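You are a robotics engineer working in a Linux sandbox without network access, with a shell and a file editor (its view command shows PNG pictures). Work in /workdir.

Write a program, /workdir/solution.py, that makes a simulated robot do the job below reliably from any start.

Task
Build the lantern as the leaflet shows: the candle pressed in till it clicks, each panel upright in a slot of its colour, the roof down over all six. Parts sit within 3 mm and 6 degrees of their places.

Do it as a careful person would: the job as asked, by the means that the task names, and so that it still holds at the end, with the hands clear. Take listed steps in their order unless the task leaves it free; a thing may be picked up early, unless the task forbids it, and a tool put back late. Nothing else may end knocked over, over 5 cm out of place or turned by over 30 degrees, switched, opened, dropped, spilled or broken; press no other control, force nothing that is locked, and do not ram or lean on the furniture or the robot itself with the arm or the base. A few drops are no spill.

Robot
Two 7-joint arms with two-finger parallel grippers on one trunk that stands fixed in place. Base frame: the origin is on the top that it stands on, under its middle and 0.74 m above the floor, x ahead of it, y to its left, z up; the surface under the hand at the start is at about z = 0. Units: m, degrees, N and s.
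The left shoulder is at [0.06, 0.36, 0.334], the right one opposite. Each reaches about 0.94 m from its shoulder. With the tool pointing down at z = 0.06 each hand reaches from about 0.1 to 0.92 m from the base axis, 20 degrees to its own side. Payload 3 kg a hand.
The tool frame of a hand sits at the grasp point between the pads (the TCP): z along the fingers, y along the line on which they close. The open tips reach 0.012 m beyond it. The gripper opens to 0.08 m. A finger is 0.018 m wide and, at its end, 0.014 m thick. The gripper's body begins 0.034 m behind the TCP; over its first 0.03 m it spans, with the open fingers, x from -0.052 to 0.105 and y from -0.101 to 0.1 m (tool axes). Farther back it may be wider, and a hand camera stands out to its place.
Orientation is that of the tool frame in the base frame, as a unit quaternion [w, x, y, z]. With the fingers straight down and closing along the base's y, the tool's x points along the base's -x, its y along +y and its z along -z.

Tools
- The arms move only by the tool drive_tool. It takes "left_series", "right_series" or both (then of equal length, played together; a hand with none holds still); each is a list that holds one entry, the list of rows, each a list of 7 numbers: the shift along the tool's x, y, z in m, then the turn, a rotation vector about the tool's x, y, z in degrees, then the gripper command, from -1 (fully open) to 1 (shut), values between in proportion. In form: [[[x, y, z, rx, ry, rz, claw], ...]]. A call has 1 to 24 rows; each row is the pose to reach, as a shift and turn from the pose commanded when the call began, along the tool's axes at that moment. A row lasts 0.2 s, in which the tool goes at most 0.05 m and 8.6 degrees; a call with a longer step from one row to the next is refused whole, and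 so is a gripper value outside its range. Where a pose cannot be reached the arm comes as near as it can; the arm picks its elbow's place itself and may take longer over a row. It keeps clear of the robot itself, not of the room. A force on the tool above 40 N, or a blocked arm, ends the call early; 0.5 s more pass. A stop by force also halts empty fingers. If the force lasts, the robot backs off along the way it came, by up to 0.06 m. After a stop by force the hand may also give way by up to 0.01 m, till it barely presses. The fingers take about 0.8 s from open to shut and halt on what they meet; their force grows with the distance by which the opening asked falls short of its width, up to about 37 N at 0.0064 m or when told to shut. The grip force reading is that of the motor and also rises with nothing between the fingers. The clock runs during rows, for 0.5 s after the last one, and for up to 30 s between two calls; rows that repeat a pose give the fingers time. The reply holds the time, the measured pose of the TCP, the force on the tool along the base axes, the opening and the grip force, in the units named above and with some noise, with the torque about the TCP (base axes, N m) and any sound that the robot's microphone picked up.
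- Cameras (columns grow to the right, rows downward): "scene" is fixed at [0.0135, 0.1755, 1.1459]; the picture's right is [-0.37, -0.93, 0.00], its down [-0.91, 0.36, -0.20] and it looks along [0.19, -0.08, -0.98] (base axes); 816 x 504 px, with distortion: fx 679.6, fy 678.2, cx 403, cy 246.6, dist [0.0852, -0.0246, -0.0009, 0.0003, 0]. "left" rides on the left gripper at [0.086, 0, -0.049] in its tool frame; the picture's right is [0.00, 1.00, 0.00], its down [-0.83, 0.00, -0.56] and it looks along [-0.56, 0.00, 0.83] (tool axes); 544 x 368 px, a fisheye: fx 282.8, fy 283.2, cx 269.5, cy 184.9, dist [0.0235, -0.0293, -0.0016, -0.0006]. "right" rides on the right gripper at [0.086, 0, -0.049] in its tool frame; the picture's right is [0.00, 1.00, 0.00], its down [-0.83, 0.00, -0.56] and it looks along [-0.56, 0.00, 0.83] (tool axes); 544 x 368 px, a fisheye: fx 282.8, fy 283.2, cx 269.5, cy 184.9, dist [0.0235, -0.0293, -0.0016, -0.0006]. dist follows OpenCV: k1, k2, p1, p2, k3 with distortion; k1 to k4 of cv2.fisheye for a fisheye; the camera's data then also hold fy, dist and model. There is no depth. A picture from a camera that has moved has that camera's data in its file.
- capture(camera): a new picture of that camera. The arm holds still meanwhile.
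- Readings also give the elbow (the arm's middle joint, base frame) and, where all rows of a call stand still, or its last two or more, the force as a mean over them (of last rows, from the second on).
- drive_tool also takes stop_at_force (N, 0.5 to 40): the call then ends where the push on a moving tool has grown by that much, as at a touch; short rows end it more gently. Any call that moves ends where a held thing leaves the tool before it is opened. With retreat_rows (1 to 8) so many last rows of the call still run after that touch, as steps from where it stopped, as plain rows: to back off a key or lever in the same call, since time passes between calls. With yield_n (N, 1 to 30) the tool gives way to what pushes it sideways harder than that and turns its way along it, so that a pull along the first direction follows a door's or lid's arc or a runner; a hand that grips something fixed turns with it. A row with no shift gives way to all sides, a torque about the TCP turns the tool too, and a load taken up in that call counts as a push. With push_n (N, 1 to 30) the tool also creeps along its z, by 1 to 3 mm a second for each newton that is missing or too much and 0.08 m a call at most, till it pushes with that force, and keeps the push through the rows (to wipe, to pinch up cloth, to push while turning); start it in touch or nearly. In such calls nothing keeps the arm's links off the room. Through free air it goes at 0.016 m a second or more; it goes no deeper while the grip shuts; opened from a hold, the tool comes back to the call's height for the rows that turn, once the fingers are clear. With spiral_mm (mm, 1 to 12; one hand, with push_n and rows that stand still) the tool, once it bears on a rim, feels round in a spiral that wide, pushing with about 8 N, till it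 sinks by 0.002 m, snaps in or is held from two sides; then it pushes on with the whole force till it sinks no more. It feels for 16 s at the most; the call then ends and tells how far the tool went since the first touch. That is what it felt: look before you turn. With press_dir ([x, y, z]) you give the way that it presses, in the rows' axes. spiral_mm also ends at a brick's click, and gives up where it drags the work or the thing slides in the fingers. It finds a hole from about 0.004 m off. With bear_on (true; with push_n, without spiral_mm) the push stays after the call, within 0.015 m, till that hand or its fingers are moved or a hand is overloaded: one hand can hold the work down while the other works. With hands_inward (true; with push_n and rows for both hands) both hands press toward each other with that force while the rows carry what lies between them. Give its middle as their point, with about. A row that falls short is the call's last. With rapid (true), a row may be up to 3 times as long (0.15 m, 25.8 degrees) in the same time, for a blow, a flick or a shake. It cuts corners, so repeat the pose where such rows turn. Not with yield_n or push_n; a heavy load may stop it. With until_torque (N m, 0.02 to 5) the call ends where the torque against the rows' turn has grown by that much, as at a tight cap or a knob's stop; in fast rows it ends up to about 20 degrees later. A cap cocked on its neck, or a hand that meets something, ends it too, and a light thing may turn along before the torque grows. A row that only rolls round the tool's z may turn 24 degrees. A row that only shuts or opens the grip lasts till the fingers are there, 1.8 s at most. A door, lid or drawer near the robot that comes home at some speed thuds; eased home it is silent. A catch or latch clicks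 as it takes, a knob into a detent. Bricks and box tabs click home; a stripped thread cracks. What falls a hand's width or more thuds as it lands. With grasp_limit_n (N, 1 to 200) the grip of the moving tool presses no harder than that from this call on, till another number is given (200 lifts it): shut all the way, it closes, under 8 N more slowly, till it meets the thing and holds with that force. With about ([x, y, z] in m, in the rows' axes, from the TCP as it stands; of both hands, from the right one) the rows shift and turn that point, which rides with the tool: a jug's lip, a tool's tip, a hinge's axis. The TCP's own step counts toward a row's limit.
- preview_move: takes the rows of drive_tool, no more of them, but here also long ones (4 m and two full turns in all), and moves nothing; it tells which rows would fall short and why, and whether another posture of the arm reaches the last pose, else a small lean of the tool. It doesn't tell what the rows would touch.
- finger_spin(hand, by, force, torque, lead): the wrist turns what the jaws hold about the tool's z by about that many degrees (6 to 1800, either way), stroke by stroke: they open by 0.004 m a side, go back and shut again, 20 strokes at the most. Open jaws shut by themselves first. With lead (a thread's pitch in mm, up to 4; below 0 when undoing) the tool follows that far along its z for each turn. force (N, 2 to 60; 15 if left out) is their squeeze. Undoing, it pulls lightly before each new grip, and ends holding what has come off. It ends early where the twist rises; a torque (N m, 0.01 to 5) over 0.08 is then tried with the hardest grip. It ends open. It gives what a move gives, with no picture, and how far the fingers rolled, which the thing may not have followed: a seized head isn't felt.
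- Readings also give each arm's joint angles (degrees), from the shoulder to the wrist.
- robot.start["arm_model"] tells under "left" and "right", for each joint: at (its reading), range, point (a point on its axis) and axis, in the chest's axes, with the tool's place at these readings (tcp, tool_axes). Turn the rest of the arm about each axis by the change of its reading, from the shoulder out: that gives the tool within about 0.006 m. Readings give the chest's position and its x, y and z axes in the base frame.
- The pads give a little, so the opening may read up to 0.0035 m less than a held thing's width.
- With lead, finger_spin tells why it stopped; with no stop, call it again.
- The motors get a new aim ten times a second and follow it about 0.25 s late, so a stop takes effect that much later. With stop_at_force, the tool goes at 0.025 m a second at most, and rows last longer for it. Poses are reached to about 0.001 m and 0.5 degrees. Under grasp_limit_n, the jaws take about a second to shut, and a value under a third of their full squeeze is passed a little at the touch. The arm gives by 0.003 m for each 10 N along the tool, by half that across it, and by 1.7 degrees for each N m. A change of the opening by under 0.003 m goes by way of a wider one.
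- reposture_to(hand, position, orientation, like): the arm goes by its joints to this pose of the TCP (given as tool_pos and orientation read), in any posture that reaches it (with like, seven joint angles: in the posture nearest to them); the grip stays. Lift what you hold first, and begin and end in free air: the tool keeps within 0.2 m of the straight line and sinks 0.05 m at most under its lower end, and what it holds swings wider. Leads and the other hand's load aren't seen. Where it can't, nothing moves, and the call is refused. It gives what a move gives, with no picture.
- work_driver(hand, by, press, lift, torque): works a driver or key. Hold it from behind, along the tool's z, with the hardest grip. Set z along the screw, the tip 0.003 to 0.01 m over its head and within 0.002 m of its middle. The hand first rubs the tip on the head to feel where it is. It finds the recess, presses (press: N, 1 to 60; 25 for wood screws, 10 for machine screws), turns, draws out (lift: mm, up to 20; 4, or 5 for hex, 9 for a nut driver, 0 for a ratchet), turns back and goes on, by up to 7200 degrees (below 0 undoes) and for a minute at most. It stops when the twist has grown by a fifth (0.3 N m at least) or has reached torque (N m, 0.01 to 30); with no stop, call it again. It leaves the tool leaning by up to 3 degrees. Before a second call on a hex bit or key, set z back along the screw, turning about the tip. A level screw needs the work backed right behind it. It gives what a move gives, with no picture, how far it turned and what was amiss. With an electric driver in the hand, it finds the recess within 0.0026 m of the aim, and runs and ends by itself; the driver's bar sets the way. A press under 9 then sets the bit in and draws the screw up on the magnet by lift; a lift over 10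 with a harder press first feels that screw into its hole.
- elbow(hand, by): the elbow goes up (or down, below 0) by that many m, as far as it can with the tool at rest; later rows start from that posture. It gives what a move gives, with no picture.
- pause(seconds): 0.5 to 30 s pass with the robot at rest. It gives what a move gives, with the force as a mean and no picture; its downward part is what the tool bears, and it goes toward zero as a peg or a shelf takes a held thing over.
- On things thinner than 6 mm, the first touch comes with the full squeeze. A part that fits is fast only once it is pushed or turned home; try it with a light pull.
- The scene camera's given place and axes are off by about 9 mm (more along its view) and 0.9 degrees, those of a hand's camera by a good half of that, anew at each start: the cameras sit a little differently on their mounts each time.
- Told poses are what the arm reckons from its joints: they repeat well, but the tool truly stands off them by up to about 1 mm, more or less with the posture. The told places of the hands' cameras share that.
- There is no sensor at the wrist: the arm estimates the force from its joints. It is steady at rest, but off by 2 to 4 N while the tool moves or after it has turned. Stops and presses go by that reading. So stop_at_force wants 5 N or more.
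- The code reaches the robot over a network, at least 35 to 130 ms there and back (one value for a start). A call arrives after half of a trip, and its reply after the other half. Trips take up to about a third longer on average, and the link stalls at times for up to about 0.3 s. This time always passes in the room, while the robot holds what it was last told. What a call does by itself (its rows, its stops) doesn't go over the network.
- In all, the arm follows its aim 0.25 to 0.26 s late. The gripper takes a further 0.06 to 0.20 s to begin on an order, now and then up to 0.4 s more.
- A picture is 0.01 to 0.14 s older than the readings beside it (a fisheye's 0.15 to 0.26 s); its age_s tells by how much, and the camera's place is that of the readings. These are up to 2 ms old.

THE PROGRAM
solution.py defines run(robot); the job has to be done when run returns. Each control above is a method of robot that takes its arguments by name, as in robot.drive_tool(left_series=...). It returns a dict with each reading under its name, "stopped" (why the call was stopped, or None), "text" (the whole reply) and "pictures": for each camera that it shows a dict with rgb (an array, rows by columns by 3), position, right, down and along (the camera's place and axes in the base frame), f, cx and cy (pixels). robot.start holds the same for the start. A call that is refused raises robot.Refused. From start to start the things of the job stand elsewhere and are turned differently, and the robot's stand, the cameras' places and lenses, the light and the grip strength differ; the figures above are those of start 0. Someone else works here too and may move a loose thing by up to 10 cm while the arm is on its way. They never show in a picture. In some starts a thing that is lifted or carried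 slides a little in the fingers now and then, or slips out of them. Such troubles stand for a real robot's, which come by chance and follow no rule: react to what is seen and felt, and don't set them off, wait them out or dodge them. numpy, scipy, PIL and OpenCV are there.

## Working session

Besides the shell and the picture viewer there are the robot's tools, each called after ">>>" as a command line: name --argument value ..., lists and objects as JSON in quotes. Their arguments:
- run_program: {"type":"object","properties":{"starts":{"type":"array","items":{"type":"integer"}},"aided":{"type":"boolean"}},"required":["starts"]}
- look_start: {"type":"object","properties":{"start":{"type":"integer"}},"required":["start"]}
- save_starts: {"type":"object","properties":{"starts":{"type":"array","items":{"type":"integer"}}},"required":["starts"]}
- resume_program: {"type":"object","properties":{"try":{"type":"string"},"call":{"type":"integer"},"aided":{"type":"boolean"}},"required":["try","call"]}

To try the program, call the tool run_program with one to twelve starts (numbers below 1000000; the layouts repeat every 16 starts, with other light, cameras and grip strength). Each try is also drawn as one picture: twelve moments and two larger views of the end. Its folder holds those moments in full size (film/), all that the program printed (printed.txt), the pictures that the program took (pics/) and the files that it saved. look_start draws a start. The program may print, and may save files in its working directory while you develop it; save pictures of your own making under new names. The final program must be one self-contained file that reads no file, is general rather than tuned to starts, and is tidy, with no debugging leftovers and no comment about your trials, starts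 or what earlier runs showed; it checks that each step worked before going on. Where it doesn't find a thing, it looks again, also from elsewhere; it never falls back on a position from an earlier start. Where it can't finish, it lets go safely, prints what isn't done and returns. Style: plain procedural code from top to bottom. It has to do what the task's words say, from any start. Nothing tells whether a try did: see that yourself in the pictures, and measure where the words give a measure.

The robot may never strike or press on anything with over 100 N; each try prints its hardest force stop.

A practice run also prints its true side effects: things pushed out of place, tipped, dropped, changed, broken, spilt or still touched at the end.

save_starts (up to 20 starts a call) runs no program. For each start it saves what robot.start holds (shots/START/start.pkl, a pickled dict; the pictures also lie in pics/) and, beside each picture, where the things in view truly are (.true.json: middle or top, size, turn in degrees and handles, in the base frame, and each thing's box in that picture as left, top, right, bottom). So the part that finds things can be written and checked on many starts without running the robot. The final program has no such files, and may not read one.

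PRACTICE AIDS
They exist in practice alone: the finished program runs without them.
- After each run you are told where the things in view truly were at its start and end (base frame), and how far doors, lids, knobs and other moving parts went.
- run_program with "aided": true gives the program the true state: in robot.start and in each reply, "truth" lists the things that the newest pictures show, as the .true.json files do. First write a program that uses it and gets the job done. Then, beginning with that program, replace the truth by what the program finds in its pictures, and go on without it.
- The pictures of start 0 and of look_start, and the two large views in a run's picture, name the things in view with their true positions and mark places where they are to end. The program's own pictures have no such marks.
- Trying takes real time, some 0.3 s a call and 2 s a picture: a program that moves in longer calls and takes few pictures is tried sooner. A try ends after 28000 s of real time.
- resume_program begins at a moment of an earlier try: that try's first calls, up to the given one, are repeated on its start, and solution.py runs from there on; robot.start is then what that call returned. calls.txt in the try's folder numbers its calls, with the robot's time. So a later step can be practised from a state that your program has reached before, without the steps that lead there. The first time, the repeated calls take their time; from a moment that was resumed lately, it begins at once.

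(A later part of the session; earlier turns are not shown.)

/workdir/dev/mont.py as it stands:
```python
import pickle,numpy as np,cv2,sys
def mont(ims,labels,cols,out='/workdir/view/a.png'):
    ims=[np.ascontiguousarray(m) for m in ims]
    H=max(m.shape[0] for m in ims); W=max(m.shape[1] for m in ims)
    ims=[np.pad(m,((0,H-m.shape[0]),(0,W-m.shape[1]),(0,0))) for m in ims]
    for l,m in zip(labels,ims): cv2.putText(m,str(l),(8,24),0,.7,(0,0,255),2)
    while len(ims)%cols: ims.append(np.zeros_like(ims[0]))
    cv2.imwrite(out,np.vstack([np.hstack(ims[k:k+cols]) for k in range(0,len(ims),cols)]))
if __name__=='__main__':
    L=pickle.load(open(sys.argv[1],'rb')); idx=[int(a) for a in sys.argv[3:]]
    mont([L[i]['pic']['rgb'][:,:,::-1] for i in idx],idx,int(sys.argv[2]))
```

```bash
cd /workdir; cat src/c_plan.py src/d_move.py
```

```text
# ---------------------------------------------------------------- planning the arms' postures

# Balls (x, y, z, radius) that fill the hand, in the tool frame.
HAND_BALLS = np.array([[x, y, -0.052, 0.018] for x in (-0.014, 0.014) for y in np.linspace(-0.086, 0.086, 9)]
                      + [[0, y, -0.085, 0.032] for y in np.linspace(-0.075, 0.075, 5)]
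                      + [[0.088, 0, -0.058, 0.025], [0.055, 0, -0.075, 0.025], [-0.036, 0, -0.06, 0.019]]
                      + [[0, 0, z, 0.05] for z in (-0.135, -0.19, -0.24)])
LOAD_BALLS = {'candle': [[0, 0, 0.012, 0.022]],
              'roof': [[*point, 0.022] for point in ring(0.058, 0.012, 12)] + [[0, 0, 0.03, 0.04]],
              **{colour: [[x, 0, z, 0.016] for x in (-0.014, 0.014) for z in (0.012, 0.04, 0.068, 0.096)] for colour in COLOURS}}


def forward(hand, joints):
    """The tool's poses and the joints' points and axes, for rows of joint angles."""
    model, joints = ARMS[hand]['model'], np.atleast_2d(joints)
    points, axes = np.zeros((2, len(joints), 7, 3))
    pose = np.tile(np.eye(4), (len(joints), 1, 1))
    for j, (point, axis) in enumerate(zip(model['points'], model['axes'])):
        rotation = pose[:, :3, :3]
        points[:, j], axes[:, j] = rotation @ point + pose[:, :3, 3], rotation @ axis
        by, cross = np.radians(joints[:, j] - model['at'][j])[:, None, None], np.cross(np.eye(3), axis)
        pose[:, :3, :3] = rotation @ (np.eye(3) + np.sin(by) * cross + (1 - np.cos(by)) * (cross @ cross))
        pose[:, :3, 3] = points[:, j] - pose[:, :3, :3] @ point
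    return pose @ model['tool'], points, axes


def cramp(hand, joints):
    """Per joint, from 0 to 1, how near it is to its upper limit, and from 0 to -1 to its lower one."""
    low, high = ARMS[hand]['model']['range'].T
    return (1 - (high - joints) / [20, 15, 20, 14, 20, 15, 20]).clip(0) - (1 - (joints - low) / [20, 15, 20, 45, 20, 12, 20]).clip(0)


def solve(hand, goals, joints, rounds, ease=0.0):
    """Joint angles near the given ones that bring the tool to the goals, and which of them do; with ease, they shun their limits."""
    low, high = ARMS[hand]['model']['range'].T + [[2.5], [-2.5]]
    for k in range(rounds):
        poses, points, axes = forward(hand, joints)
        twist = Rotation.from_matrix(goals[..., :3, :3] @ poses[:, :3, :3].transpose(0, 2, 1)).as_rotvec()
        error = np.hstack([goals[..., :3, 3] - poses[:, :3, 3], 0.3 * twist])[..., None]
        effect = np.concatenate([np.cross(axes, poses[:, None, :3, 3] - points), 0.3 * axes], 2)
        drift = -np.radians(ease * (k < rounds - 5) * cramp(hand, joints))[..., None]
        for _ in range(2):
            jacobian = effect.transpose(0, 2, 1)
            step = np.degrees(drift + effect @ np.linalg.solve(jacobian @ effect + 1e-4 * np.eye(6), error - jacobian @ drift))[..., 0]
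            movable = ~((joints <= low) & (step < 0) | (joints >= high) & (step > 0))[..., None]
            effect, drift = effect * movable, drift * movable
        joints = np.clip(joints + step * 20 / np.abs(step).max(1, keepdims=True).clip(20), low, high)
    return joints, np.linalg.norm(error[..., 0], axis=1) < 5e-4


def balls(hand, joints, opening, load=None):
    """Centres and radii of balls that fill the arm, from the shoulder out, then the hand and its load."""
    poses, points, axes = forward(hand, joints)
    shoulder, upper, elbow, wrist = points[:, 1], points[:, 2], points[:, 3], points[:, 4]
    fore = axes[:, 4] * ((elbow - wrist) * axes[:, 4]).sum(1, keepdims=True)
    inward = -SIDE[hand] * axes[:, 5]
    arm = [(shoulder - [0, 0, z], 0.065) for z in (0.1, 0.17)] + [(shoulder + s * axes[:, 1], 0.065) for s in (-0.06, 0, 0.06)]
    arm += [(shoulder + t * (upper - shoulder), 0.065) for t in (0.3, 0.55, 0.8)] + [(elbow + s * axes[:, 3], 0.065) for s in (-0.05, 0.05)]
    arm += [(wrist + t * fore, 0.062) for t in (0.8, 0.6)] + [(wrist + t * fore + 0.08 * inward, 0.04) for t in (0.45, 0.3, 0.15)]
    arm += [(wrist + s * inward, 0.052) for s in (-0.005, 0.075)]
    local = [HAND_BALLS] + [[[0, s * (opening / 2 + 0.006), 0.002, 0.01], [0, s * (opening / 2 + 0.01), -0.02, 0.014]] for s in (-1, 1)]
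    if load:
        filling = np.array(LOAD_BALLS[load['kind']])
        local.append(np.column_stack([apply(load['in_hand'], filling[:, :3]), filling[:, 3]]))
    local = np.vstack(local)
    centres = local[:, :3] @ poses[:, :3, :3].transpose(0, 2, 1) + poses[:, None, :3, 3]
    return np.hstack([np.stack([centre for centre, _ in arm], 1), centres]), np.r_[[radius for _, radius in arm], local[:, 3]]


def clearance(hand, joints, obstacles, opening, load=None, other_joints=None, floor=-0.01):
    """The least gap between the arm and the table, the obstacles and the rest of the robot, per row of joint angles."""
    centres, radii = balls(hand, joints, opening, load)
    other = ARMS[OTHER[hand]]
    theirs, their_radii = balls(OTHER[hand], other['joints'] if other_joints is None else other_joints, other['opening'])
    gaps = np.where(np.arange(len(radii)) < 5, np.inf, centres[..., 2] - floor)
    for part, pose in [(part, np.eye(4)) for part in FIXTURES] + [(thing['hull'], thing['pose']) for thing in obstacles]:
        planes = part['planes'] @ inverse(pose)
        gaps[:, 5:] = np.minimum(gaps[:, 5:], (centres[:, 5:] @ planes[:, :3].T + planes[:, 3]).max(2))
    for centre, radius in zip(theirs[0], their_radii):
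        if radius > 0.02:
            gaps = np.minimum(gaps, np.linalg.norm(centres - centre, axis=2) - radius - 0.012)
    for k in range(6):
        gaps[:, 12:] = np.minimum(gaps[:, 12:], np.linalg.norm(centres[:, 12:] - centres[:, k, None], axis=2) - radii[k] - 0.01)
    return (gaps - radii).min(1)


def parked(hand, busy):
    """Joint angles that swing an idle arm outward, its shoulder turned so as to leave most room at the busy point."""
    swung = lambda facing: np.array([facing, -25, -72 - 0.82 * facing, 133 - 0.36 * facing, 0, 65 + 0.35 * facing, -45])
    joints, (x, y) = ARMS[hand]['joints'], busy[:2] - ARMS[hand]['model']['points'][1, :2]
    if np.hypot(x, y) < 0.34:
        return swung(np.clip(25 * round(np.degrees(np.arctan2(-SIDE[hand] * y, x)) / 25), -25, 50))
    return joints if np.abs(joints - swung(joints[0])).max() < 10 else swung(0)


def first_guesses(hand, goals):
    """Postures to start the search from: the arm facing each goal, with the elbow more or less to either side."""
    towards = goals[:, :2, 3] - ARMS[hand]['model']['points'][1, :2]
    facing = -SIDE[hand] * np.degrees(np.arctan2(towards[:, 1], towards[:, 0]))
    elbows = [[-0.8 * s, 15 + 0.8 * abs(s), s, 125, -s, 60, -45] for s in (0, -25, 25, -50, 50, -75, 75)]
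    elbows += [[-s, -30, s, 150, 0.6 * s, 50, -45] for s in (-35, 35, -70, 70)]
    guesses = (np.array(elbows) + facing[:, None, None] * np.eye(7)[0]).reshape(-1, 7)
    poses, _, axes = forward(hand, guesses)
    have, want = poses[:, :3, 1], np.repeat(goals[:, :3, 1], len(elbows), 0)
    guesses[:, 6] += np.degrees(np.arctan2((np.cross(have, want) * axes[:, 6]).sum(1), (have * want).sum(1)))
    return guesses


def postures(hand, chains, obstacles, opening, load=None, other_joints=None):
    """For each chain of tool poses the strain of its best posture (inf if there is none), and that posture at its first pose.

    A load counts at the first pose only, since the later ones bring it into touch."""
    chains = np.array(chains)
    other_joints = parked(OTHER[hand], chains[0, -1, :3, 3]) if other_joints is None else other_joints
    joints = first_guesses(hand, chains[:, 0])
    tries = len(joints) // len(chains)
    strain, alive = np.zeros(len(joints)), np.arange(len(joints))
    for k in range(chains.shape[1]):
        joints, reached = solve(hand, chains[alive // tries, k], joints, 10 if k else 28, ease=0 if k else 8)
        if k == 0:
            first = joints
        gap = clearance(hand, joints, obstacles, opening, None if k else load, other_joints)
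        cost = 6 * (cramp(hand, joints) ** 2).sum(1) + ((joints[:, [2, 4]] / 70) ** 2).sum(1) + 5 * (1 - gap / 0.02).clip(0) ** 2
        strain[alive] = np.where(reached & (gap > 0.002), np.maximum(strain[alive], cost), np.inf)
        joints, alive = joints[np.isfinite(strain[alive])], alive[np.isfinite(strain[alive])]
        if not len(alive):
            break
    strain += np.abs(first - ARMS[hand]['joints']).sum(1) / 600
    for failed in ARMS[hand]['failed']:
        strain += 20 * (np.abs(first - failed).max(1) < 8)
    best = strain.reshape(-1, tries).argmin(1) + tries * np.arange(len(chains))
    return strain[best], first[best]


def route(hand, goal):
    """Postures that lead from the present one to the goal, with free room along the straight ways between them."""
    arm = ARMS[hand]
    ends = np.array([arm['joints'], goal])
    weights = np.array([1, 1, 1, 1, 0.7, 0.7, 0.4])
    gaps = lambda joints: clearance(hand, joints, all_but(arm['load']), arm['opening'], arm['load'], floor=0.09)
    end_gaps = gaps(ends)

    def free(a, b):
        way = np.linspace(a, b, 3 + int(np.abs((b - a) * weights).max() / 1.5))
        from_ends = np.abs((way[:, None] - ends) * weights).max(2)
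        return (gaps(way) > np.minimum(0.02, (end_gaps - 0.004 + from_ends * 0.001).min(1))).all()

    if free(*ends):
        return [goal]
    between = np.linspace(*ends, 5)
    nodes = [solve(hand, shift(x, 0, z) @ forward(hand, between)[0], between, 20)[0] for x in (0, -0.08) for z in (0.05, 0.12, 0.2)]
    nodes += [between - [0, back, 0, -back / 3, 0, 0, 0] for back in (20, 40, 60)]
    nodes += [np.linspace(*ends, 100) + np.random.default_rng(0).normal(0, 22, (100, 7))]
    nodes = np.clip(np.vstack(nodes), *(arm['model']['range'].T + [[8], [-8]]))
    nodes = np.vstack([ends, nodes[gaps(nodes) > 0.025][:70]])
    length = np.linalg.norm((nodes[:, None] - nodes) * weights, axis=2) + 20
    a, b = np.triu_indices(len(nodes), 1)
    tight = gaps((nodes[a] + nodes[b]) / 2) < np.minimum(0.02, end_gaps.min())
    length[a[tight], b[tight]] = length[b[tight], a[tight]] = np.inf
    for _ in range(150):
        before = shortest_path(length, indices=1, return_predecessors=True)[1]
        if before[0] < 0:
            break
        path = [0]
        while path[-1] != 1:
            path.append(before[path[-1]])
        blocked = [(a, b) for a, b in zip(path, path[1:]) if not free(nodes[a], nodes[b])]
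        if not blocked:
            return nodes[path[1:]]
        for a, b in blocked:
            length[a, b] = length[b, a] = np.inf
    raise Trouble('there is no free way for the %s arm' % hand)


def load_model(hand, start):
    told, chest = start['arm_model'][hand], frame(start['chest position'], np.array(start['chest axes']).T)
    axes = np.array(told['axis']) @ chest[:3, :3].T
    ranges = np.array(told['range'], float)
    ranges[5, 0] = 10  # folded any further, the hand comes too near the forearm
    return dict(at=np.array(told['at']), range=ranges, points=apply(chest, told['point']),
                axes=axes / np.linalg.norm(axes, axis=1, keepdims=True),
                tool=chest @ frame(told['tcp'], Rotation.from_matrix(np.array(told['tool_axes']).T).as_matrix()))


# ---------------------------------------------------------------- moving

def take_readings(reply):
    for hand, arm in ARMS.items():
        w, x, y, z = reply[hand + '_orientation']
        arm.update(pose=frame(reply[hand + '_tool_pos'], Rotation.from_quat([x, y, z, w]).as_matrix()),
                   joints=np.array(reply[hand + '_joint angles']), opening=reply[hand + '_opening'])


def command(robot, hand, goal, control, arguments):
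    """Makes one call that moves a hand to a goal. Returns its reply, which also tells whether the hand arrived."""
    arm = ARMS[hand]
    try:
        reply = control(**arguments)
    except robot.Refused as refusal:
        raise Trouble('the %s arm refused to move: %s' % (hand, refusal))
    take_readings(reply)
    load = arm['load']
    if load:
        load['pose'] = arm['pose'] @ load['in_hand']
        if arm['opening'] < load['width'] / 2:
            arm['load'] = None
            set_fingers(robot, hand, load['width'])
            raise Trouble('%s slipped out of the fingers' % name_of(load['kind']))
    return dict(reply, arrived=not reply['stopped'] and distance(arm['pose'], goal) < 0.005 and angle(arm['pose'], goal) < 2.5)


def follow(robot, hand, poses, **options):
    """Moves a hand through the poses, one a row."""
    arm = ARMS[hand]
    steps = [inverse(arm['pose']) @ pose for pose in poses]
    rows = [[*step[:3, 3].tolist(), *Rotation.from_matrix(step[:3, :3]).as_rotvec(degrees=True).tolist(), arm['claw']] for step in steps]
    return command(robot, hand, poses[-1], robot.drive_tool, {hand + '_series': [rows], **options})


def drive(robot, hand, goal, step, rest=1, **options):
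    """Moves a hand straight towards a goal, at most step m a row."""
    start = ARMS[hand]['pose']
    relative = inverse(start) @ goal
    whole = np.r_[relative[:3, 3], Rotation.from_matrix(relative[:3, :3]).as_rotvec()]
    count = min(int(max(distance(start, goal) / step, angle(start, goal) / 7)) + 1, 24 - rest)
    return follow(robot, hand, [start @ nudge(whole * min(k / count, 1)) for k in range(1, count + rest + 1)], **options)


def glide(robot, hand, goal, step=0.035, **options):
    """Moves a hand straight to a goal. The force reading jumps at times, so only a second stop counts."""
    if not any(drive(robot, hand, goal, step, **options)['arrived'] for _ in range(2)):
        ARMS[hand]['failed'].append(ARMS[hand]['posture'])
        raise Trouble('the %s hand did not get through' % hand)


def set_fingers(robot, hand, opening):
    arm = ARMS[hand]
    if arm['claw'] != 1 - opening / 0.04:
        arm['claw'] = 1 - opening / 0.04
        drive(robot, hand, arm['pose'], 1, rest=0)


def travel(robot, hand, joints):
    """Takes an arm to a posture, by a free way and in legs that are short enough to be followed closely."""
    arm = ARMS[hand]
    for node in route(hand, joints):
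        legs = int(np.abs((node - arm['joints']) / [60, 60, 60, 60, 100, 100, 180]).max()) + 1
        for stop in np.linspace(arm['joints'], node, legs + 1)[1:]:
            pose = forward(hand, stop)[0][0]
            x, y, z, w = Rotation.from_matrix(pose[:3, :3]).as_quat().tolist()
            reply = command(robot, hand, pose, robot.reposture_to,
                            dict(hand=hand, position=pose[:3, 3].tolist(), orientation=[w, x, y, z], like=stop.tolist()))
            if not reply['arrived']:
                raise Trouble('the %s arm was stopped on its way (%s)' % (hand, reply['stopped']))


def reach(robot, hand, chains, obstacles, extra_strain=0.0):
    """Takes an arm to the start of the chain of poses that it follows best, and returns which. An idle other arm makes way."""
    arm, idle = ARMS[hand], ARMS[OTHER[hand]]
    aside = parked(OTHER[hand], chains[0][-1][:3, 3])
    if not idle['load'] and np.abs(idle['joints'] - aside).max() > 10:
        try:
            travel(robot, OTHER[hand], aside)
        except Trouble as trouble:
            print(trouble)
    for _ in range(4):
        strain, joints = postures(hand, chains, obstacles, arm['opening'], arm['load'], idle['joints'])
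        best, load = np.argmin(strain + extra_strain), arm['load']
        if not np.isfinite(strain[best]):
            break
        try:
            arm['posture'] = joints[best]
            travel(robot, hand, arm['posture'])
            return best
        except Trouble as trouble:
            if arm['load'] is not load:
                raise
            print(trouble)
            arm['failed'].append(arm['posture'])
            drive(robot, hand, shift(z=0.05 * (arm['pose'][2, 3] < 0.35)) @ arm['pose'], 0.03)
    raise Trouble('the %s hand cannot get where it is needed' % hand)


def look(robot, hand):
    """A picture from a hand's camera, taken once the arm has settled."""
    arm = ARMS[hand]
    command(robot, hand, arm['pose'], robot.pause, dict(seconds=0.5))
    return make_view(hand, robot.capture(camera=hand)['pictures'][hand], arm['pose'], arm['opening'])
```

```bash
cd /workdir; cat src/e_find.py; cat dev/lay.py dev/mock.py dev/mk.sh dev/wrap.py; nproc
```

```text
# ---------------------------------------------------------------- finding the things

CAMERA = shift(0.086, 0, -0.049) @ turn('y', -34.2)
# Where the survey's tool goes, as x, y and tilt for the left hand; the right one mirrors it.
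SURVEYS = [[(0.4, 0.44, 36), (0.4, 0.1, 36), (0.25, 0.07, 15)], [(0.36, 0.54, 30), (0.38, 0.22, 36), (0.3, -0.04, 25)]]
# How many there are of each kind, and the least score at which one counts as found.
WANTED = {'leaflet': (1, 0.35), 'base': (1, 0.45), 'roof': (1, 0.55), 'holder': (2, 0.45), 'candle': (1, 0.4),
          **{colour: (2, 0.25) for colour in COLOURS}}
LEANING = np.array([0.01, 0.01, 2e-4, 0.02, 0.005, 0.15])
SLIDING = np.array([0.01, 0.01, 1e-5, 1e-5, 1e-5, 1e-5])
FREE = np.array([0.01, 0.01, 0.01, 0.1, 0.1, 0.1])
WIDE = (14, 9, 5, 3, 2, 2)
FIRST_OFFSETS = [shift(y=y) @ turn('z', yaw) for y in (0, -0.006, 0.006) for yaw in (0, -5, 5)] + [shift(-0.007), shift(0.007)]


def name_of(kind):
    return 'the %s panel' % kind if kind in COLOURS else 'the ' + kind


def unknown_ground(height):
    """Stands in for what has not been found yet."""
    return add_thing('unknown', np.eye(4), [box((0, -0.7, -1), (0.72, 0.62, height), spacing=9)])


def overview(robot, round_number):
    """Pictures of the table from both hands. A hand with a load goes first and then waits over its own side."""
    views = []
    for hand in sorted(HANDS, key=lambda hand: not ARMS[hand]['load']):
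        load, stations = ARMS[hand]['load'], SURVEYS[round_number % len(SURVEYS)]
        if not load:
            set_fingers(robot, hand, 0.08)
        for x, y, tilt in stations[::-1] if load else stations:
            turns = [0, 25, -25, 50, -50, 90, -90]
            chains = [[shift(x, SIDE[hand] * y, 0.41 if load else 0.36) @ downward(yaw, tilt)] for yaw in turns]
            reach(robot, hand, chains, all_but(load), np.abs(turns) / 15)
            views.append(look(robot, hand))
            views[-1]['fingers'] += [(load['shape'], load['pose'])] if load else []
    return views


def is_held(thing):
    return any(arm['load'] is thing for arm in ARMS.values())


def freedom_of(kind):
    return LEANING if kind in COLOURS else SLIDING if kind == 'candle' else ON_TABLE


def move_thing(thing, pose):
    """Notes a thing's new pose. What is built into the base goes with it."""
    thing['pose'] = pose
    if thing['kind'] == 'base':
        for part in THINGS:
            if part['seat'] is not None:
                part['pose'] = pose @ part['seat']


def find_cartons(views):
    """Notes whatever large brown things stand about, as blocks to keep clear of."""
    brown = (from_above(views, 'wood', 0.008, TABLE) > 0.5).astype(np.uint8)
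    brown[:, brown.mean(0) > 0.45] = 0  # what is brown from front to back is the next table
    brown = cv2.morphologyEx(cv2.morphologyEx(brown, cv2.MORPH_CLOSE, np.ones((9, 9))), cv2.MORPH_OPEN, np.ones((36, 36)))
    for contour in cv2.findContours(brown, cv2.RETR_EXTERNAL, cv2.CHAIN_APPROX_SIMPLE)[0]:
        corners = cv2.boxPoints(cv2.minAreaRect(contour))[:, ::-1] * CELL + TABLE[::2]
        block = add_thing('carton', np.eye(4), [solid([[x, y, z] for x, y in corners for z in (0, 0.16)], spacing=9)])
        if any(gap_to(block, thing['pose'][:3, 3] + [0, 0, 0.05]) < 0.01 for thing in things('base', 'roof', 'holder', *COLOURS)):
            THINGS.pop()


def missing_kinds():
    return [kind for kind, (count, _) in WANTED.items() for _ in range(count - len(things(kind)))]


def in_groove(pose):
    """The pose of a panel that stands in a holder's groove at about this place, or None if there is no holder."""
    for holder in things('holder'):
        x, y, z = apply(inverse(holder['pose']), pose[:3, 3])
        if abs(x) < 0.125 and abs(y) < 0.025 and z < 0.015:
            return holder['pose'] @ shift(x, 0, FLOOR)


def find_things(views):
    """Finds everything anew that stands upright and is not built in yet."""
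    former = things('base')
    THINGS[:] = [thing for thing in THINGS if thing['seat'] is not None or is_held(thing)]
    for kind, (count, least) in WANTED.items():
        for pose, score in search(views, kind):
            in_the_way = things('leaflet', kind) if kind in COLOURS + ('candle',) else things('leaflet', 'base', kind)
            clear = all(gap_to(thing, apply(pose, grid((-0.01, 0.01), [0], [0.012]))) > 0.015 for thing in in_the_way)
            if kind in COLOURS:
                pose = in_groove(pose)
            elif kind == 'base' and former and angle(pose, former[0]['pose']) > 90:
                pose = pose @ turn('z', 180)
            if pose is not None and score > least and clear and len(things(kind)) < count:
                move_thing(add_thing(kind, pose), pose)
        if kind == 'base' and not things('base'):
            THINGS.extend(former)  # the roof hides it from above
    find_cartons(views)


def occluders(*left_out):
    return all_but(*left_out, *things('carton'))


def refine(views):
    """Fits the loose things to the pictures. A part that does not fit as if it stood upright is struck out."""
    for thing in things('base', 'roof', 'candle', 'holder', *COLOURS):
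        if thing['seat'] is None and not is_held(thing):
            if thing['kind'] in COLOURS and in_groove(thing['pose']) is not None:
                thing['pose'] = in_groove(thing['pose'])
            pose, shares = fit(views, thing['shape'], thing['pose'], occluders(thing), freedom_of(thing['kind']))
            move_thing(thing, pose)
            if np.sort(shares)[-2] < {'base': 0, 'holder': 0.2, 'roof': 0.8, 'candle': 0.45}.get(thing['kind'], 0.35):
                THINGS[:] = all_but(thing)


def aimed_at(point, span, yaw, tilt):
    """The tool pose at which the camera looks at a point from that far off."""
    return frame(point) @ downward(yaw, tilt) @ turn('y', -34.2) @ shift(z=-span) @ inverse(CAMERA)


def look_around(robot, hand, point, stations):
    """Pictures of a point from different sides, one for each station: a distance and the tilts to choose from."""
    views, used = [], []
    for span, tilts in stations:
        options = [(yaw, tilt) for yaw in range(0, 360, 30) for tilt in tilts]
        nearness = [sum(6 * max(0, 1 - angle(turn('z', yaw), turn('z', other)) / 110) for other in used) for yaw, _ in options]
        used.append(options[reach(robot, hand, [[aimed_at(point, span, *option)] for option in options], THINGS, np.array(nearness))][0])
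        views.append(look(robot, hand))
    return views


def calibrate(robot, hand, far_views):
    """Measures how a hand's camera sits on its mount, from pictures of the base."""
    base = things('base')[0]
    views = look_around(robot, hand, apply(base['pose'], [0, 0, 0.02]), [(0.24, (15, 30)), (0.17, (0, 15, -15)), (0.2, (0, 15, 30, -15))])
    views += [view for view in far_views if view['hand'] == hand]
    pose, shares = fit(views, base['shape'], base['pose'], all_but(base), reaches=(20, 14, 10, 7, 5, 3, 2, 2), calibrate=hand)
    if shares[:3].min() < 0.4:
        MOUNT[hand] = np.zeros(6)
        raise Trouble('the base did not look as expected')
    move_thing(base, pose)


def examine(robot, thing):
    """Measures a fallen part's pose, in pictures from three sides. It is struck out if they do not show it."""
    kind, middle = thing['kind'], apply(thing['pose'], middle_of(thing['kind']))
    hand = min(HANDS, key=lambda hand: bool(ARMS[hand]['load']) - SIDE[hand] * middle[1])
    views = look_around(robot, hand, middle, [(0.24, (0, 15, 30, -15))] * 3)
    THINGS[:] = all_but(thing)
    pose, score = search_fallen(views, kind)
    thing['pose'], shares = fit(views, thing['shape'], pose, occluders(), FREE, reaches=(6, 4, 3, 2, 2))
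    if score > 0.4 and shares.max() > 0.5:
        THINGS.append(thing)
        if kind in COLOURS and thing['pose'][2, 2] > 0.99 and in_groove(thing['pose']) is not None:
            thing.update(pose=in_groove(thing['pose']), fallen=False)


def survey(robot, first_round):
    """Looks over the table, and again from elsewhere if a part is missing. What does not stand upright is then looked at closely."""
    views = []
    for round_number in (first_round, first_round + 1):
        ground = unknown_ground(0.27)
        try:
            views += overview(robot, round_number)
        finally:
            THINGS[:] = all_but(ground)
        find_things(views)
        if not missing_kinds():
            break
    if not (things('base') and things('leaflet')):
        raise Trouble('the base or the leaflet is not to be seen')
    for hand in HANDS[::-1]:
        if not MOUNT[hand].any():
            calibrate(robot, hand, views)
            find_things(views)
    refine(views)
    HOMES[:] = HOMES or [holder['pose'] for holder in things('holder')]
    for kind in missing_kinds():
        if kind != 'holder':
            pose, score = search_fallen(views, kind)
            if score > 0.1:
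                add_thing(kind, pose)['fallen'] = True
                examine(robot, THINGS[-1])


def best_fit(view, shape, guesses, others, freedom, pivot):
    """The best of the fits to one picture that start from the guesses, and its share. The first guess is favoured."""
    fits = [fit([view], shape, guess, others, freedom, pivot, WIDE) for guess in guesses]
    pose, (share,) = max(fits, key=lambda result: result[1][0] + 0.04 * (result is fits[0]))
    return pose, share


def locate(view, thing, with_panels=False):
    """Measures a thing's pose from close by, if need be helped by the panels that stand in it. It must be about where it was last seen."""
    panels = [panel for panel in things(*COLOURS) if with_panels and panel['seat'] is not None]
    shape = thing['shape'] + [solid(apply(panel['seat'], panel['shape'][0]['corners']), panel['kind']) for panel in panels]
    upright = frame(thing['pose'][:3, 3]) @ turn('z', yaw_of(thing['pose']))
    freedom, pivot = (SLIDING, upright) if thing['fallen'] else (freedom_of(thing['kind']), None)
    guesses = [upright @ offset @ inverse(upright) @ thing['pose'] for offset in FIRST_OFFSETS]
    pose, share = best_fit(view, shape, guesses, occluders(thing, *panels), freedom, pivot)
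    if share < 0.35:
        raise Trouble('%s is not where it was' % name_of(thing['kind']))
    move_thing(thing, pose)
import re,pickle,numpy as np
def layouts():
    out={}
    for l in open('/workdir/truth16.txt'):
        if l.startswith('---'): cur=out.setdefault(int(l[3:]),[]); continue
        m=re.match(r'\s*(.*?) (\[.*?\]) (\[.*?\]) (\S+)',l)
        cur.append((m[1],eval(m[2]),eval(m[3]),float(m[4])))
    return out
def setup(S,n):
    s=pickle.load(open(f'/workdir/shots/{n}/start.pkl','rb'))
    S.THINGS.clear()
    for h in S.HANDS: S.ARMS[h]=dict(model=S.load_model(h,s),joints=np.array(s[h+'_joint angles']),opening=0.08,load=None,posture=np.zeros(7),failed=[])
    for name,c,size,yaw in layouts()[n]:
        T=S.shift(c[0],c[1],0)@S.turn('z',yaw)
        if 'carton' in name: S.add_thing('carton',T,[S.box((-size[0]/2,-size[1]/2,0),(size[0]/2,size[1]/2,size[2]),spacing=1)])
        elif 'leaflet' in name: S.add_thing('leaflet',T@S.turn('z',90)@S.shift(-.0965))
        elif name.endswith('panel'): S.add_thing(name.split()[0],T@S.shift(z=.006))
        else: S.add_thing(name.split()[1],T)
    for p in S.things(*S.COLOURS):
        mates=[q for q in S.things(*S.COLOURS) if q is not p and S.distance(p['pose'],q['pose'])<.09 and abs((S.inverse(p['pose'])@q['pose'])[1,3])<.005]
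        if len(mates)==2 and not any(S.distance(h['pose'],p['pose'])<.02 for h in S.things('holder')): S.add_thing('holder',p['pose']@S.shift(z=-.006))
    return s
from lib import *; from lay import *
import time,copy
from scipy.spatial.transform import Rotation as R
class Refused(Exception): pass
class Mock:
    """Kinematic stand-in: the world is the program's own belief."""
    Refused=Refused
    def __init__(s,S,n,mod=None):
        s.S=S; s.start=setup(S,n)
        if mod: mod(S)
        s.world=list(S.THINGS); s.q={h:np.array(s.start[h+'_joint angles']) for h in S.HANDS}; s.open={h:.08 for h in S.HANDS}
        s.calls=0; s.pics=0; s.clock=0; s.mingap=1; s.width=0
    def reply(s,stopped=None,text=''):
        r=dict(stopped=stopped,text=text); s.calls+=1
        if s.calls>1500: raise SystemExit('calls')
        for h in s.S.HANDS:
            T=s.S.forward(h,s.q[h])[0][0]; x,y,z,w=R.from_matrix(T[:3,:3]).as_quat()
            r.update({h+'_tool_pos':T[:3,3],h+'_orientation':[w,x,y,z],h+'_joint angles':s.q[h],h+'_opening':s.open[h],h+'_ft_force':[0,0,0]})
        return r
    def pause(s,seconds): s.clock+=seconds; return s.reply()
    def capture(s,camera): s.pics+=1; return dict(pictures={camera:None})
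    def reposture_to(s,hand,position,orientation,like):
        s.clock+=.9+np.abs(np.array(like)-s.q[hand]).max()/35; s.q[hand]=np.array(like); return s.reply()
    def drive_tool(s,left_series=None,right_series=None,stop_at_force=None,**k):
        S=s.S; h='left' if left_series else 'right'; rows=(left_series or right_series)[0]; assert 1<=len(rows)<=24
        T0=S.forward(h,s.q[h])[0][0]; prev=np.zeros(6); s.clock+=.5+.2*len(rows); t=S.ARMS[h]['load']
        for row in rows:
            d=np.array(row[:6])-prev; prev=np.array(row[:6]); assert np.linalg.norm(d[:3])<=.05 and np.linalg.norm(d[3:])<=8.6,(d,)
            G=T0@S.frame(row[:3],R.from_rotvec(row[3:6],degrees=True).as_matrix())
            if t and stop_at_force:
                P=G@t['in_hand']; z=S.apply(P,t['hull']['corners'])[:,2].min() if t['kind']!='roof' else P[2,3]
                over=[w['kind'] for w in S.things('base','holder') if S.gap_to(w,[*P[:2,3],.01])<0]
                floor=0 if not over else .111 if t['kind']=='roof' else .006
                if z<floor-.0015:
                    s.q[h]=S.solve(h,S.shift(z=floor-z)@G,s.q[h][None],15)[0][0]; return s.reply('force','heard: snap')
            q,ok=S.solve(h,G,s.q[h][None],15); s.q[h]=q[0]
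            if not ok[0]: return s.reply()
            want=.04*(1-row[6]); s.open[h]=want if want>1e-6 else (t['width'] if t else s.width)-.0005
        return s.reply()
def trial(S,n,mod=None,quiet=False):
    m=Mock(S,n,mod); out=[]
    S.print=lambda *a: out.append(' '.join(map(str,a)))
    S.make_view=lambda hand,*a: dict(hand=hand,fingers=[])
    def find(views):
        S.THINGS[:]=m.world; return []
    S.find_things=find
    def fit(views,shape,pose,*a,calibrate=None,**k):
        if calibrate: S.MOUNT[calibrate]=np.ones(6)*1e-9
        return pose,np.ones(len(views))
    if not hasattr(S,'_close'): S._close=S.close_on
    def close(robot,hand,thing,grip,width): m.width=width; S._close(robot,hand,thing,grip,width)
    S.close_on=close
    S.measure_panel=lambda view,tool,thing:(tool@thing['in_hand'],1)
    S.fit=fit; t=time.time(); S.run(m)
    built=sum(t['seat'] is not None for t in S.THINGS)
    if not quiet: print(n,'built',built,'calls',m.calls,'pics',m.pics,'clock %.0f cpu %.0f'%(m.clock,time.time()-t),' '.join('{%s}'%o[10:] if 'drag' in o else o.split()[-2][0]+o.split()[-1] for o in out if o.startswith('PLAN')),[o for o in out if not o.startswith(('PLA','.'))],flush=True)
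    return built,out
if __name__=='__main__':
    S=build()
    for n in map(int,sys.argv[1:]): trial(S,n)
#!/bin/bash
# usage: mk.sh [final | limit seconds [extra file]]
cat /workdir/src/[a-z]_*.py > /workdir/solution.py
if [ "$1" != final ]; then [ -n "$2" ] && cat $2 >> /workdir/solution.py; echo "_LIMIT = ${1:-900}" >> /workdir/solution.py; cat /workdir/dev/wrap.py >> /workdir/solution.py; fi
python -m py_compile /workdir/solution.py && wc -l /workdir/solution.py


# ======== development wrapper: logging and a wall-clock guard
import time as _time, pickle as _pickle
_LOG = []
_T0 = [0, 0]
class _Spy:
    def __init__(self, robot):
        self._r = robot; self.start = robot.start; self.Refused = robot.Refused
    def __getattr__(self, name):
        f = getattr(self._r, name)
        def call(**k):
            if _time.time() - _T0[0] > _LIMIT or _T0[1] > 900:
                raise SystemExit('guard')
            _T0[1] += 1
            try:
                r = f(**k)
            except self._r.Refused as e:
                _LOG.append(dict(n=_T0[1], name=name, args=k, refused=str(e))); _T0[1] -= 0
                raise
            odd = [l for l in r['text'].split('\n') if not l.startswith(('left_', 'right_', 'chest', 'clock', 'left joints allow', 'right joints allow', 'taken'))]
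            e = dict(n=_T0[1], name=name, args=k, reply={a: b for a, b in r.items() if a != 'pictures'}, odd=odd, wall=_time.time() - _T0[0])
            if name == 'capture':
                e.update(arms={h: dict(a, load=a['load'] and dict(kind=a['load']['kind'], in_hand=a['load']['in_hand'], grip=a['load']['grip'], width=a['load']['width'])) for h, a in ARMS.items()},
                         mount=dict(MOUNT), things=[dict(kind=t['kind'], pose=t['pose'], seat=t['seat'], fallen=t['fallen'], corners=t['hull']['corners']) for t in THINGS],
                         jpg=cv2.imencode('.png', r['pictures'][k['camera']]['rgb'])[1], pic={a: b for a, b in r['pictures'][k['camera']].items() if a != 'rgb'})
            _LOG.append(e)
            return r
        return call
_fit = fit
_QUIET = [False]
_best_fit = best_fit
def best_fit(view, shape, guesses, *a):
    start = len(_LOG)
    out = _best_fit(view, shape, guesses, *a)
    fits = _LOG[start:]
    _LOG[start:] = [dict(fits[0], pose=out[0], shares=np.array([out[1]]), first=out[0] is fits[0]['pose'])]
    return out
def fit(views, shape, pose, *a, **k):
    out = _fit(views, shape, pose, *a, **k)
    _LOG.append(dict(n=_T0[1], name='fit', kind=[n for n, s in SHAPES.items() if s[0] is shape[0]], before=pose, pose=out[0], shares=out[1], held=len(a) > 2))
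    return out
_print = print
def print(*a):
    _LOG.append(dict(n=_T0[1], name='print', text=' '.join(map(str, a))))
    if not str(a[0]).startswith(('PLA', '.')): _print('[%d]' % _T0[1], str(' '.join(map(str, a)))[:200])
def _trace(name, describe):
    f = globals()[name]
    def g(*a, **k):
        print('PLAN', describe(*a, **k)); return f(*a, **k)
    globals()[name] = g
_trace('take', lambda robot, hand, t, later: '%s %s %s %s' % (t['kind'], t['pose'][:2, 3].round(3), hand, round(later.min(), 1)))
_trace('drag', lambda robot, host, offset: 'drag %s %s' % (host['kind'], ((offset @ host['pose'])[:2, 3] - host['pose'][:2, 3]).round(3)))
_trace('pull_by_flame', lambda robot, hand, c, g, offset: 'pull %s %s' % (hand, offset[:2, 3].round(3)))
_trace('examine', lambda robot, t: 'examine %s %s' % (t['kind'], t['pose'][:3, 3].round(3)))
_trace('draw_clear', lambda robot, t, p: 'draw %s' % t['kind'])
_trace('pick_up', lambda robot, t, hand, grip, w, o: 'pick %s %s %s %s' % (t['kind'], hand, grip[:3, 3].round(3), w))
_trace('reseat', lambda robot, roof, pose: 'reseat %s' % (pose[:3, 3] - roof['pose'][:3, 3]).round(4))
_measure_load = measure_load
def measure_load(view, hand):
    t = ARMS[hand]['load']; before = t['in_hand']
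    _measure_load(view, hand)
    print('.held', t['kind'], (inverse(before) @ t['in_hand'])[:3, 3].round(4), round(angle(before, t['in_hand']), 1))
_run = run
def run(robot):
    _T0[:] = _time.time(), 0; _LOG.clear()
    try:
        _run(_Spy(robot))
    except SystemExit:
        _print('GUARD')
    finally:
        _pickle.dump(dict(log=_LOG, start={a: b for a, b in robot.start.items() if a != 'pictures'}), open('log.pkl', 'wb'))
        _print('calls', _T0[1], 'wall %.0f' % (_time.time() - _T0[0]), 'began', _time.strftime('%H:%M:%S', _time.gmtime(_T0[0])), 'built', sum(t['seat'] is not None for t in THINGS))
2
```

```bash
cd /workdir; cat dev/lib.py dev/m6.py dev/fp.py; ls runs/035_start133 | head; cat runs/035_start133/printed.txt; sed -n '/^---5$/,/^---6$/p' truth16.txt; ls runs/035_start133/pics | tail -5
```

```text
import types,glob,numpy as np,cv2,pickle,json,os,sys
from mont import mont
np.set_printoptions(precision=3,suppress=True,linewidth=200)
def build(parts=None):
    S=types.ModuleType('S')
    src=''.join(open(f).read() for f in sorted(glob.glob('/workdir/src/[a-z]_*.py')) if parts is None or os.path.basename(f)[0] in parts)
    open('/tmp/S.py','w').write(src)
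    exec(compile(src,'/tmp/S.py','exec'),S.__dict__)
    S.MOUNT.update(left=np.zeros(6),right=np.zeros(6))
    return S
def scene_px(p,pts):
    R=np.array([p[k] for k in ('right','down','along')]); c=(np.array(pts)-p['position'])@R.T
    uv,_=cv2.projectPoints(c,np.zeros(3),np.zeros(3),np.array([[p['f'],0,p['cx']],[0,p['fy'],p['cy']],[0,0,1]]),np.array(p['dist']))
    return uv[:,0],c[:,2]
def view_of(S,hand,pic,opening=0.08,tool=None):
    from scipy.spatial.transform import Rotation as R
    pic={k:(np.array(v) if isinstance(v,list) else v) for k,v in pic.items()}
    if tool is None:
        cam=S.frame(pic['position'],R.from_matrix(np.array([pic[k] for k in ('right','down','along')]).T).as_matrix())
        C=S.frame([.086,0,-.049],R.from_matrix(np.array([[0,1,0],[-.827,0,-.562],[-.562,0,.827]]).T).as_matrix())
        tool=cam@np.linalg.inv(C)
    v=S.make_view(hand,pic,tool,opening); v['tool']=tool
    return v
def draw(S,view,items,zoom=2,crop=None,others=(),fingers=True):
    im=np.clip(view['image'][:,:,::-1],0,255).astype(np.uint8)
    im=cv2.resize(im,None,fx=zoom,fy=zoom,interpolation=cv2.INTER_CUBIC); allp=[]
    for shape,T in items:
        pts,uv,n,col=S.outline(view,shape,T,[(t['shape'],t['pose']) for t in others])
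        if not len(uv): continue
        allp.append(uv); sh,found=S.find_edges(view,uv,n,col,2)
        for p,s,f in zip(uv,sh,found):
            q=((p+0.5)*zoom-0.5)*16
            cv2.circle(im,(int(q[0]),int(q[1])),18,(255,255,0) if f and abs(s)<1.2 else (0,0,255),-1,cv2.LINE_AA,4)
    if fingers:
        for shape,T in view['fingers']:
            for part in shape: cv2.polylines(im,[cv2.convexHull((S.project(view,S.apply(T,part['corners']))*zoom).astype(np.int32))],True,(0,255,255),1)
    if crop and allp:
        uv=np.vstack(allp); x0,y0=(np.maximum(uv.min(0)-15,0)*zoom).astype(int); x1,y1=((uv.max(0)+15)*zoom).astype(int)
        im=im[y0:y1,x0:x1]; z=min(crop/im.shape[0],crop/im.shape[1]); im=cv2.resize(im,None,fx=z,fy=z)
    return im
def yaw(T): return round(float(np.degrees(np.arctan2(T[1,0],T[0,0]))),1)
from mock import *
S=build(); bad=pickle.load(open('/tmp/bad0.pkl','rb'))+pickle.load(open('/tmp/bad8.pkl','rb'))+[(11,'candle',.038,-.071)]
S.STEPS[:]=S.STEPS[:1]; S.inspect=lambda r:None; S.make_room=lambda *a:None
ow=S.work
def work(robot):
    try: S.rise(robot); S.survey(robot,0); S.build(robot); return True
    except S.Trouble as t: S.print(t)
S.work=work
for n,kind,x,y in bad[::-1][int(sys.argv[1])::int(sys.argv[2])]:
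    def mod(S): S.things('candle')[0]['pose']=S.shift(x,y)
    t=time.time(); b,out=trial(S,n,mod,quiet=True)
    print(n,round(x,3),round(y,3),b,round(time.time()-t),[o for o in out if not o.startswith(('.','Not'))],flush=True)
# pictures of a run without log: fp.py RUN cols first last  (indices of captures)
from lib import *
d='/workdir/runs/'+sys.argv[1]
caps=[l.split() for l in open(d+'/calls.txt')]; ns=[(int(c[0]),c[1]) for c in caps if c[3]=='capture']
files=[f for f in sorted(glob.glob(d+'/pics/*.png')) if not os.path.basename(f).startswith('000')]
sel=[(n,t,f) for (n,t),f in zip(ns,files) if (int(sys.argv[3])<=n<=int(sys.argv[4]) if len(sys.argv)==5 else str(n) in sys.argv[3:])]
print(len(ns),len(files),[(n,t,os.path.basename(f)[4]) for n,t,f in sel])
k=float(os.environ.get('Z',.6))
mont([cv2.resize(cv2.imread(f),None,fx=k,fy=k,interpolation=cv2.INTER_AREA) for n,t,f in sel],[n for n,t,f in sel],int(sys.argv[2]))
calls.txt
film
film.png
pics
printed.txt
solution.py
the orange panel slipped out of the fingers
neither hand can get the orange panel
neither hand can get the orange panel
neither hand can get the orange panel
neither hand can get the orange panel
neither hand can get the orange panel
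neither hand can get the orange panel
neither hand can get the orange panel
Not done: the orange panel, the roof.
718_right.png
721_right.json
721_right.png
725_right.json
725_right.png
```

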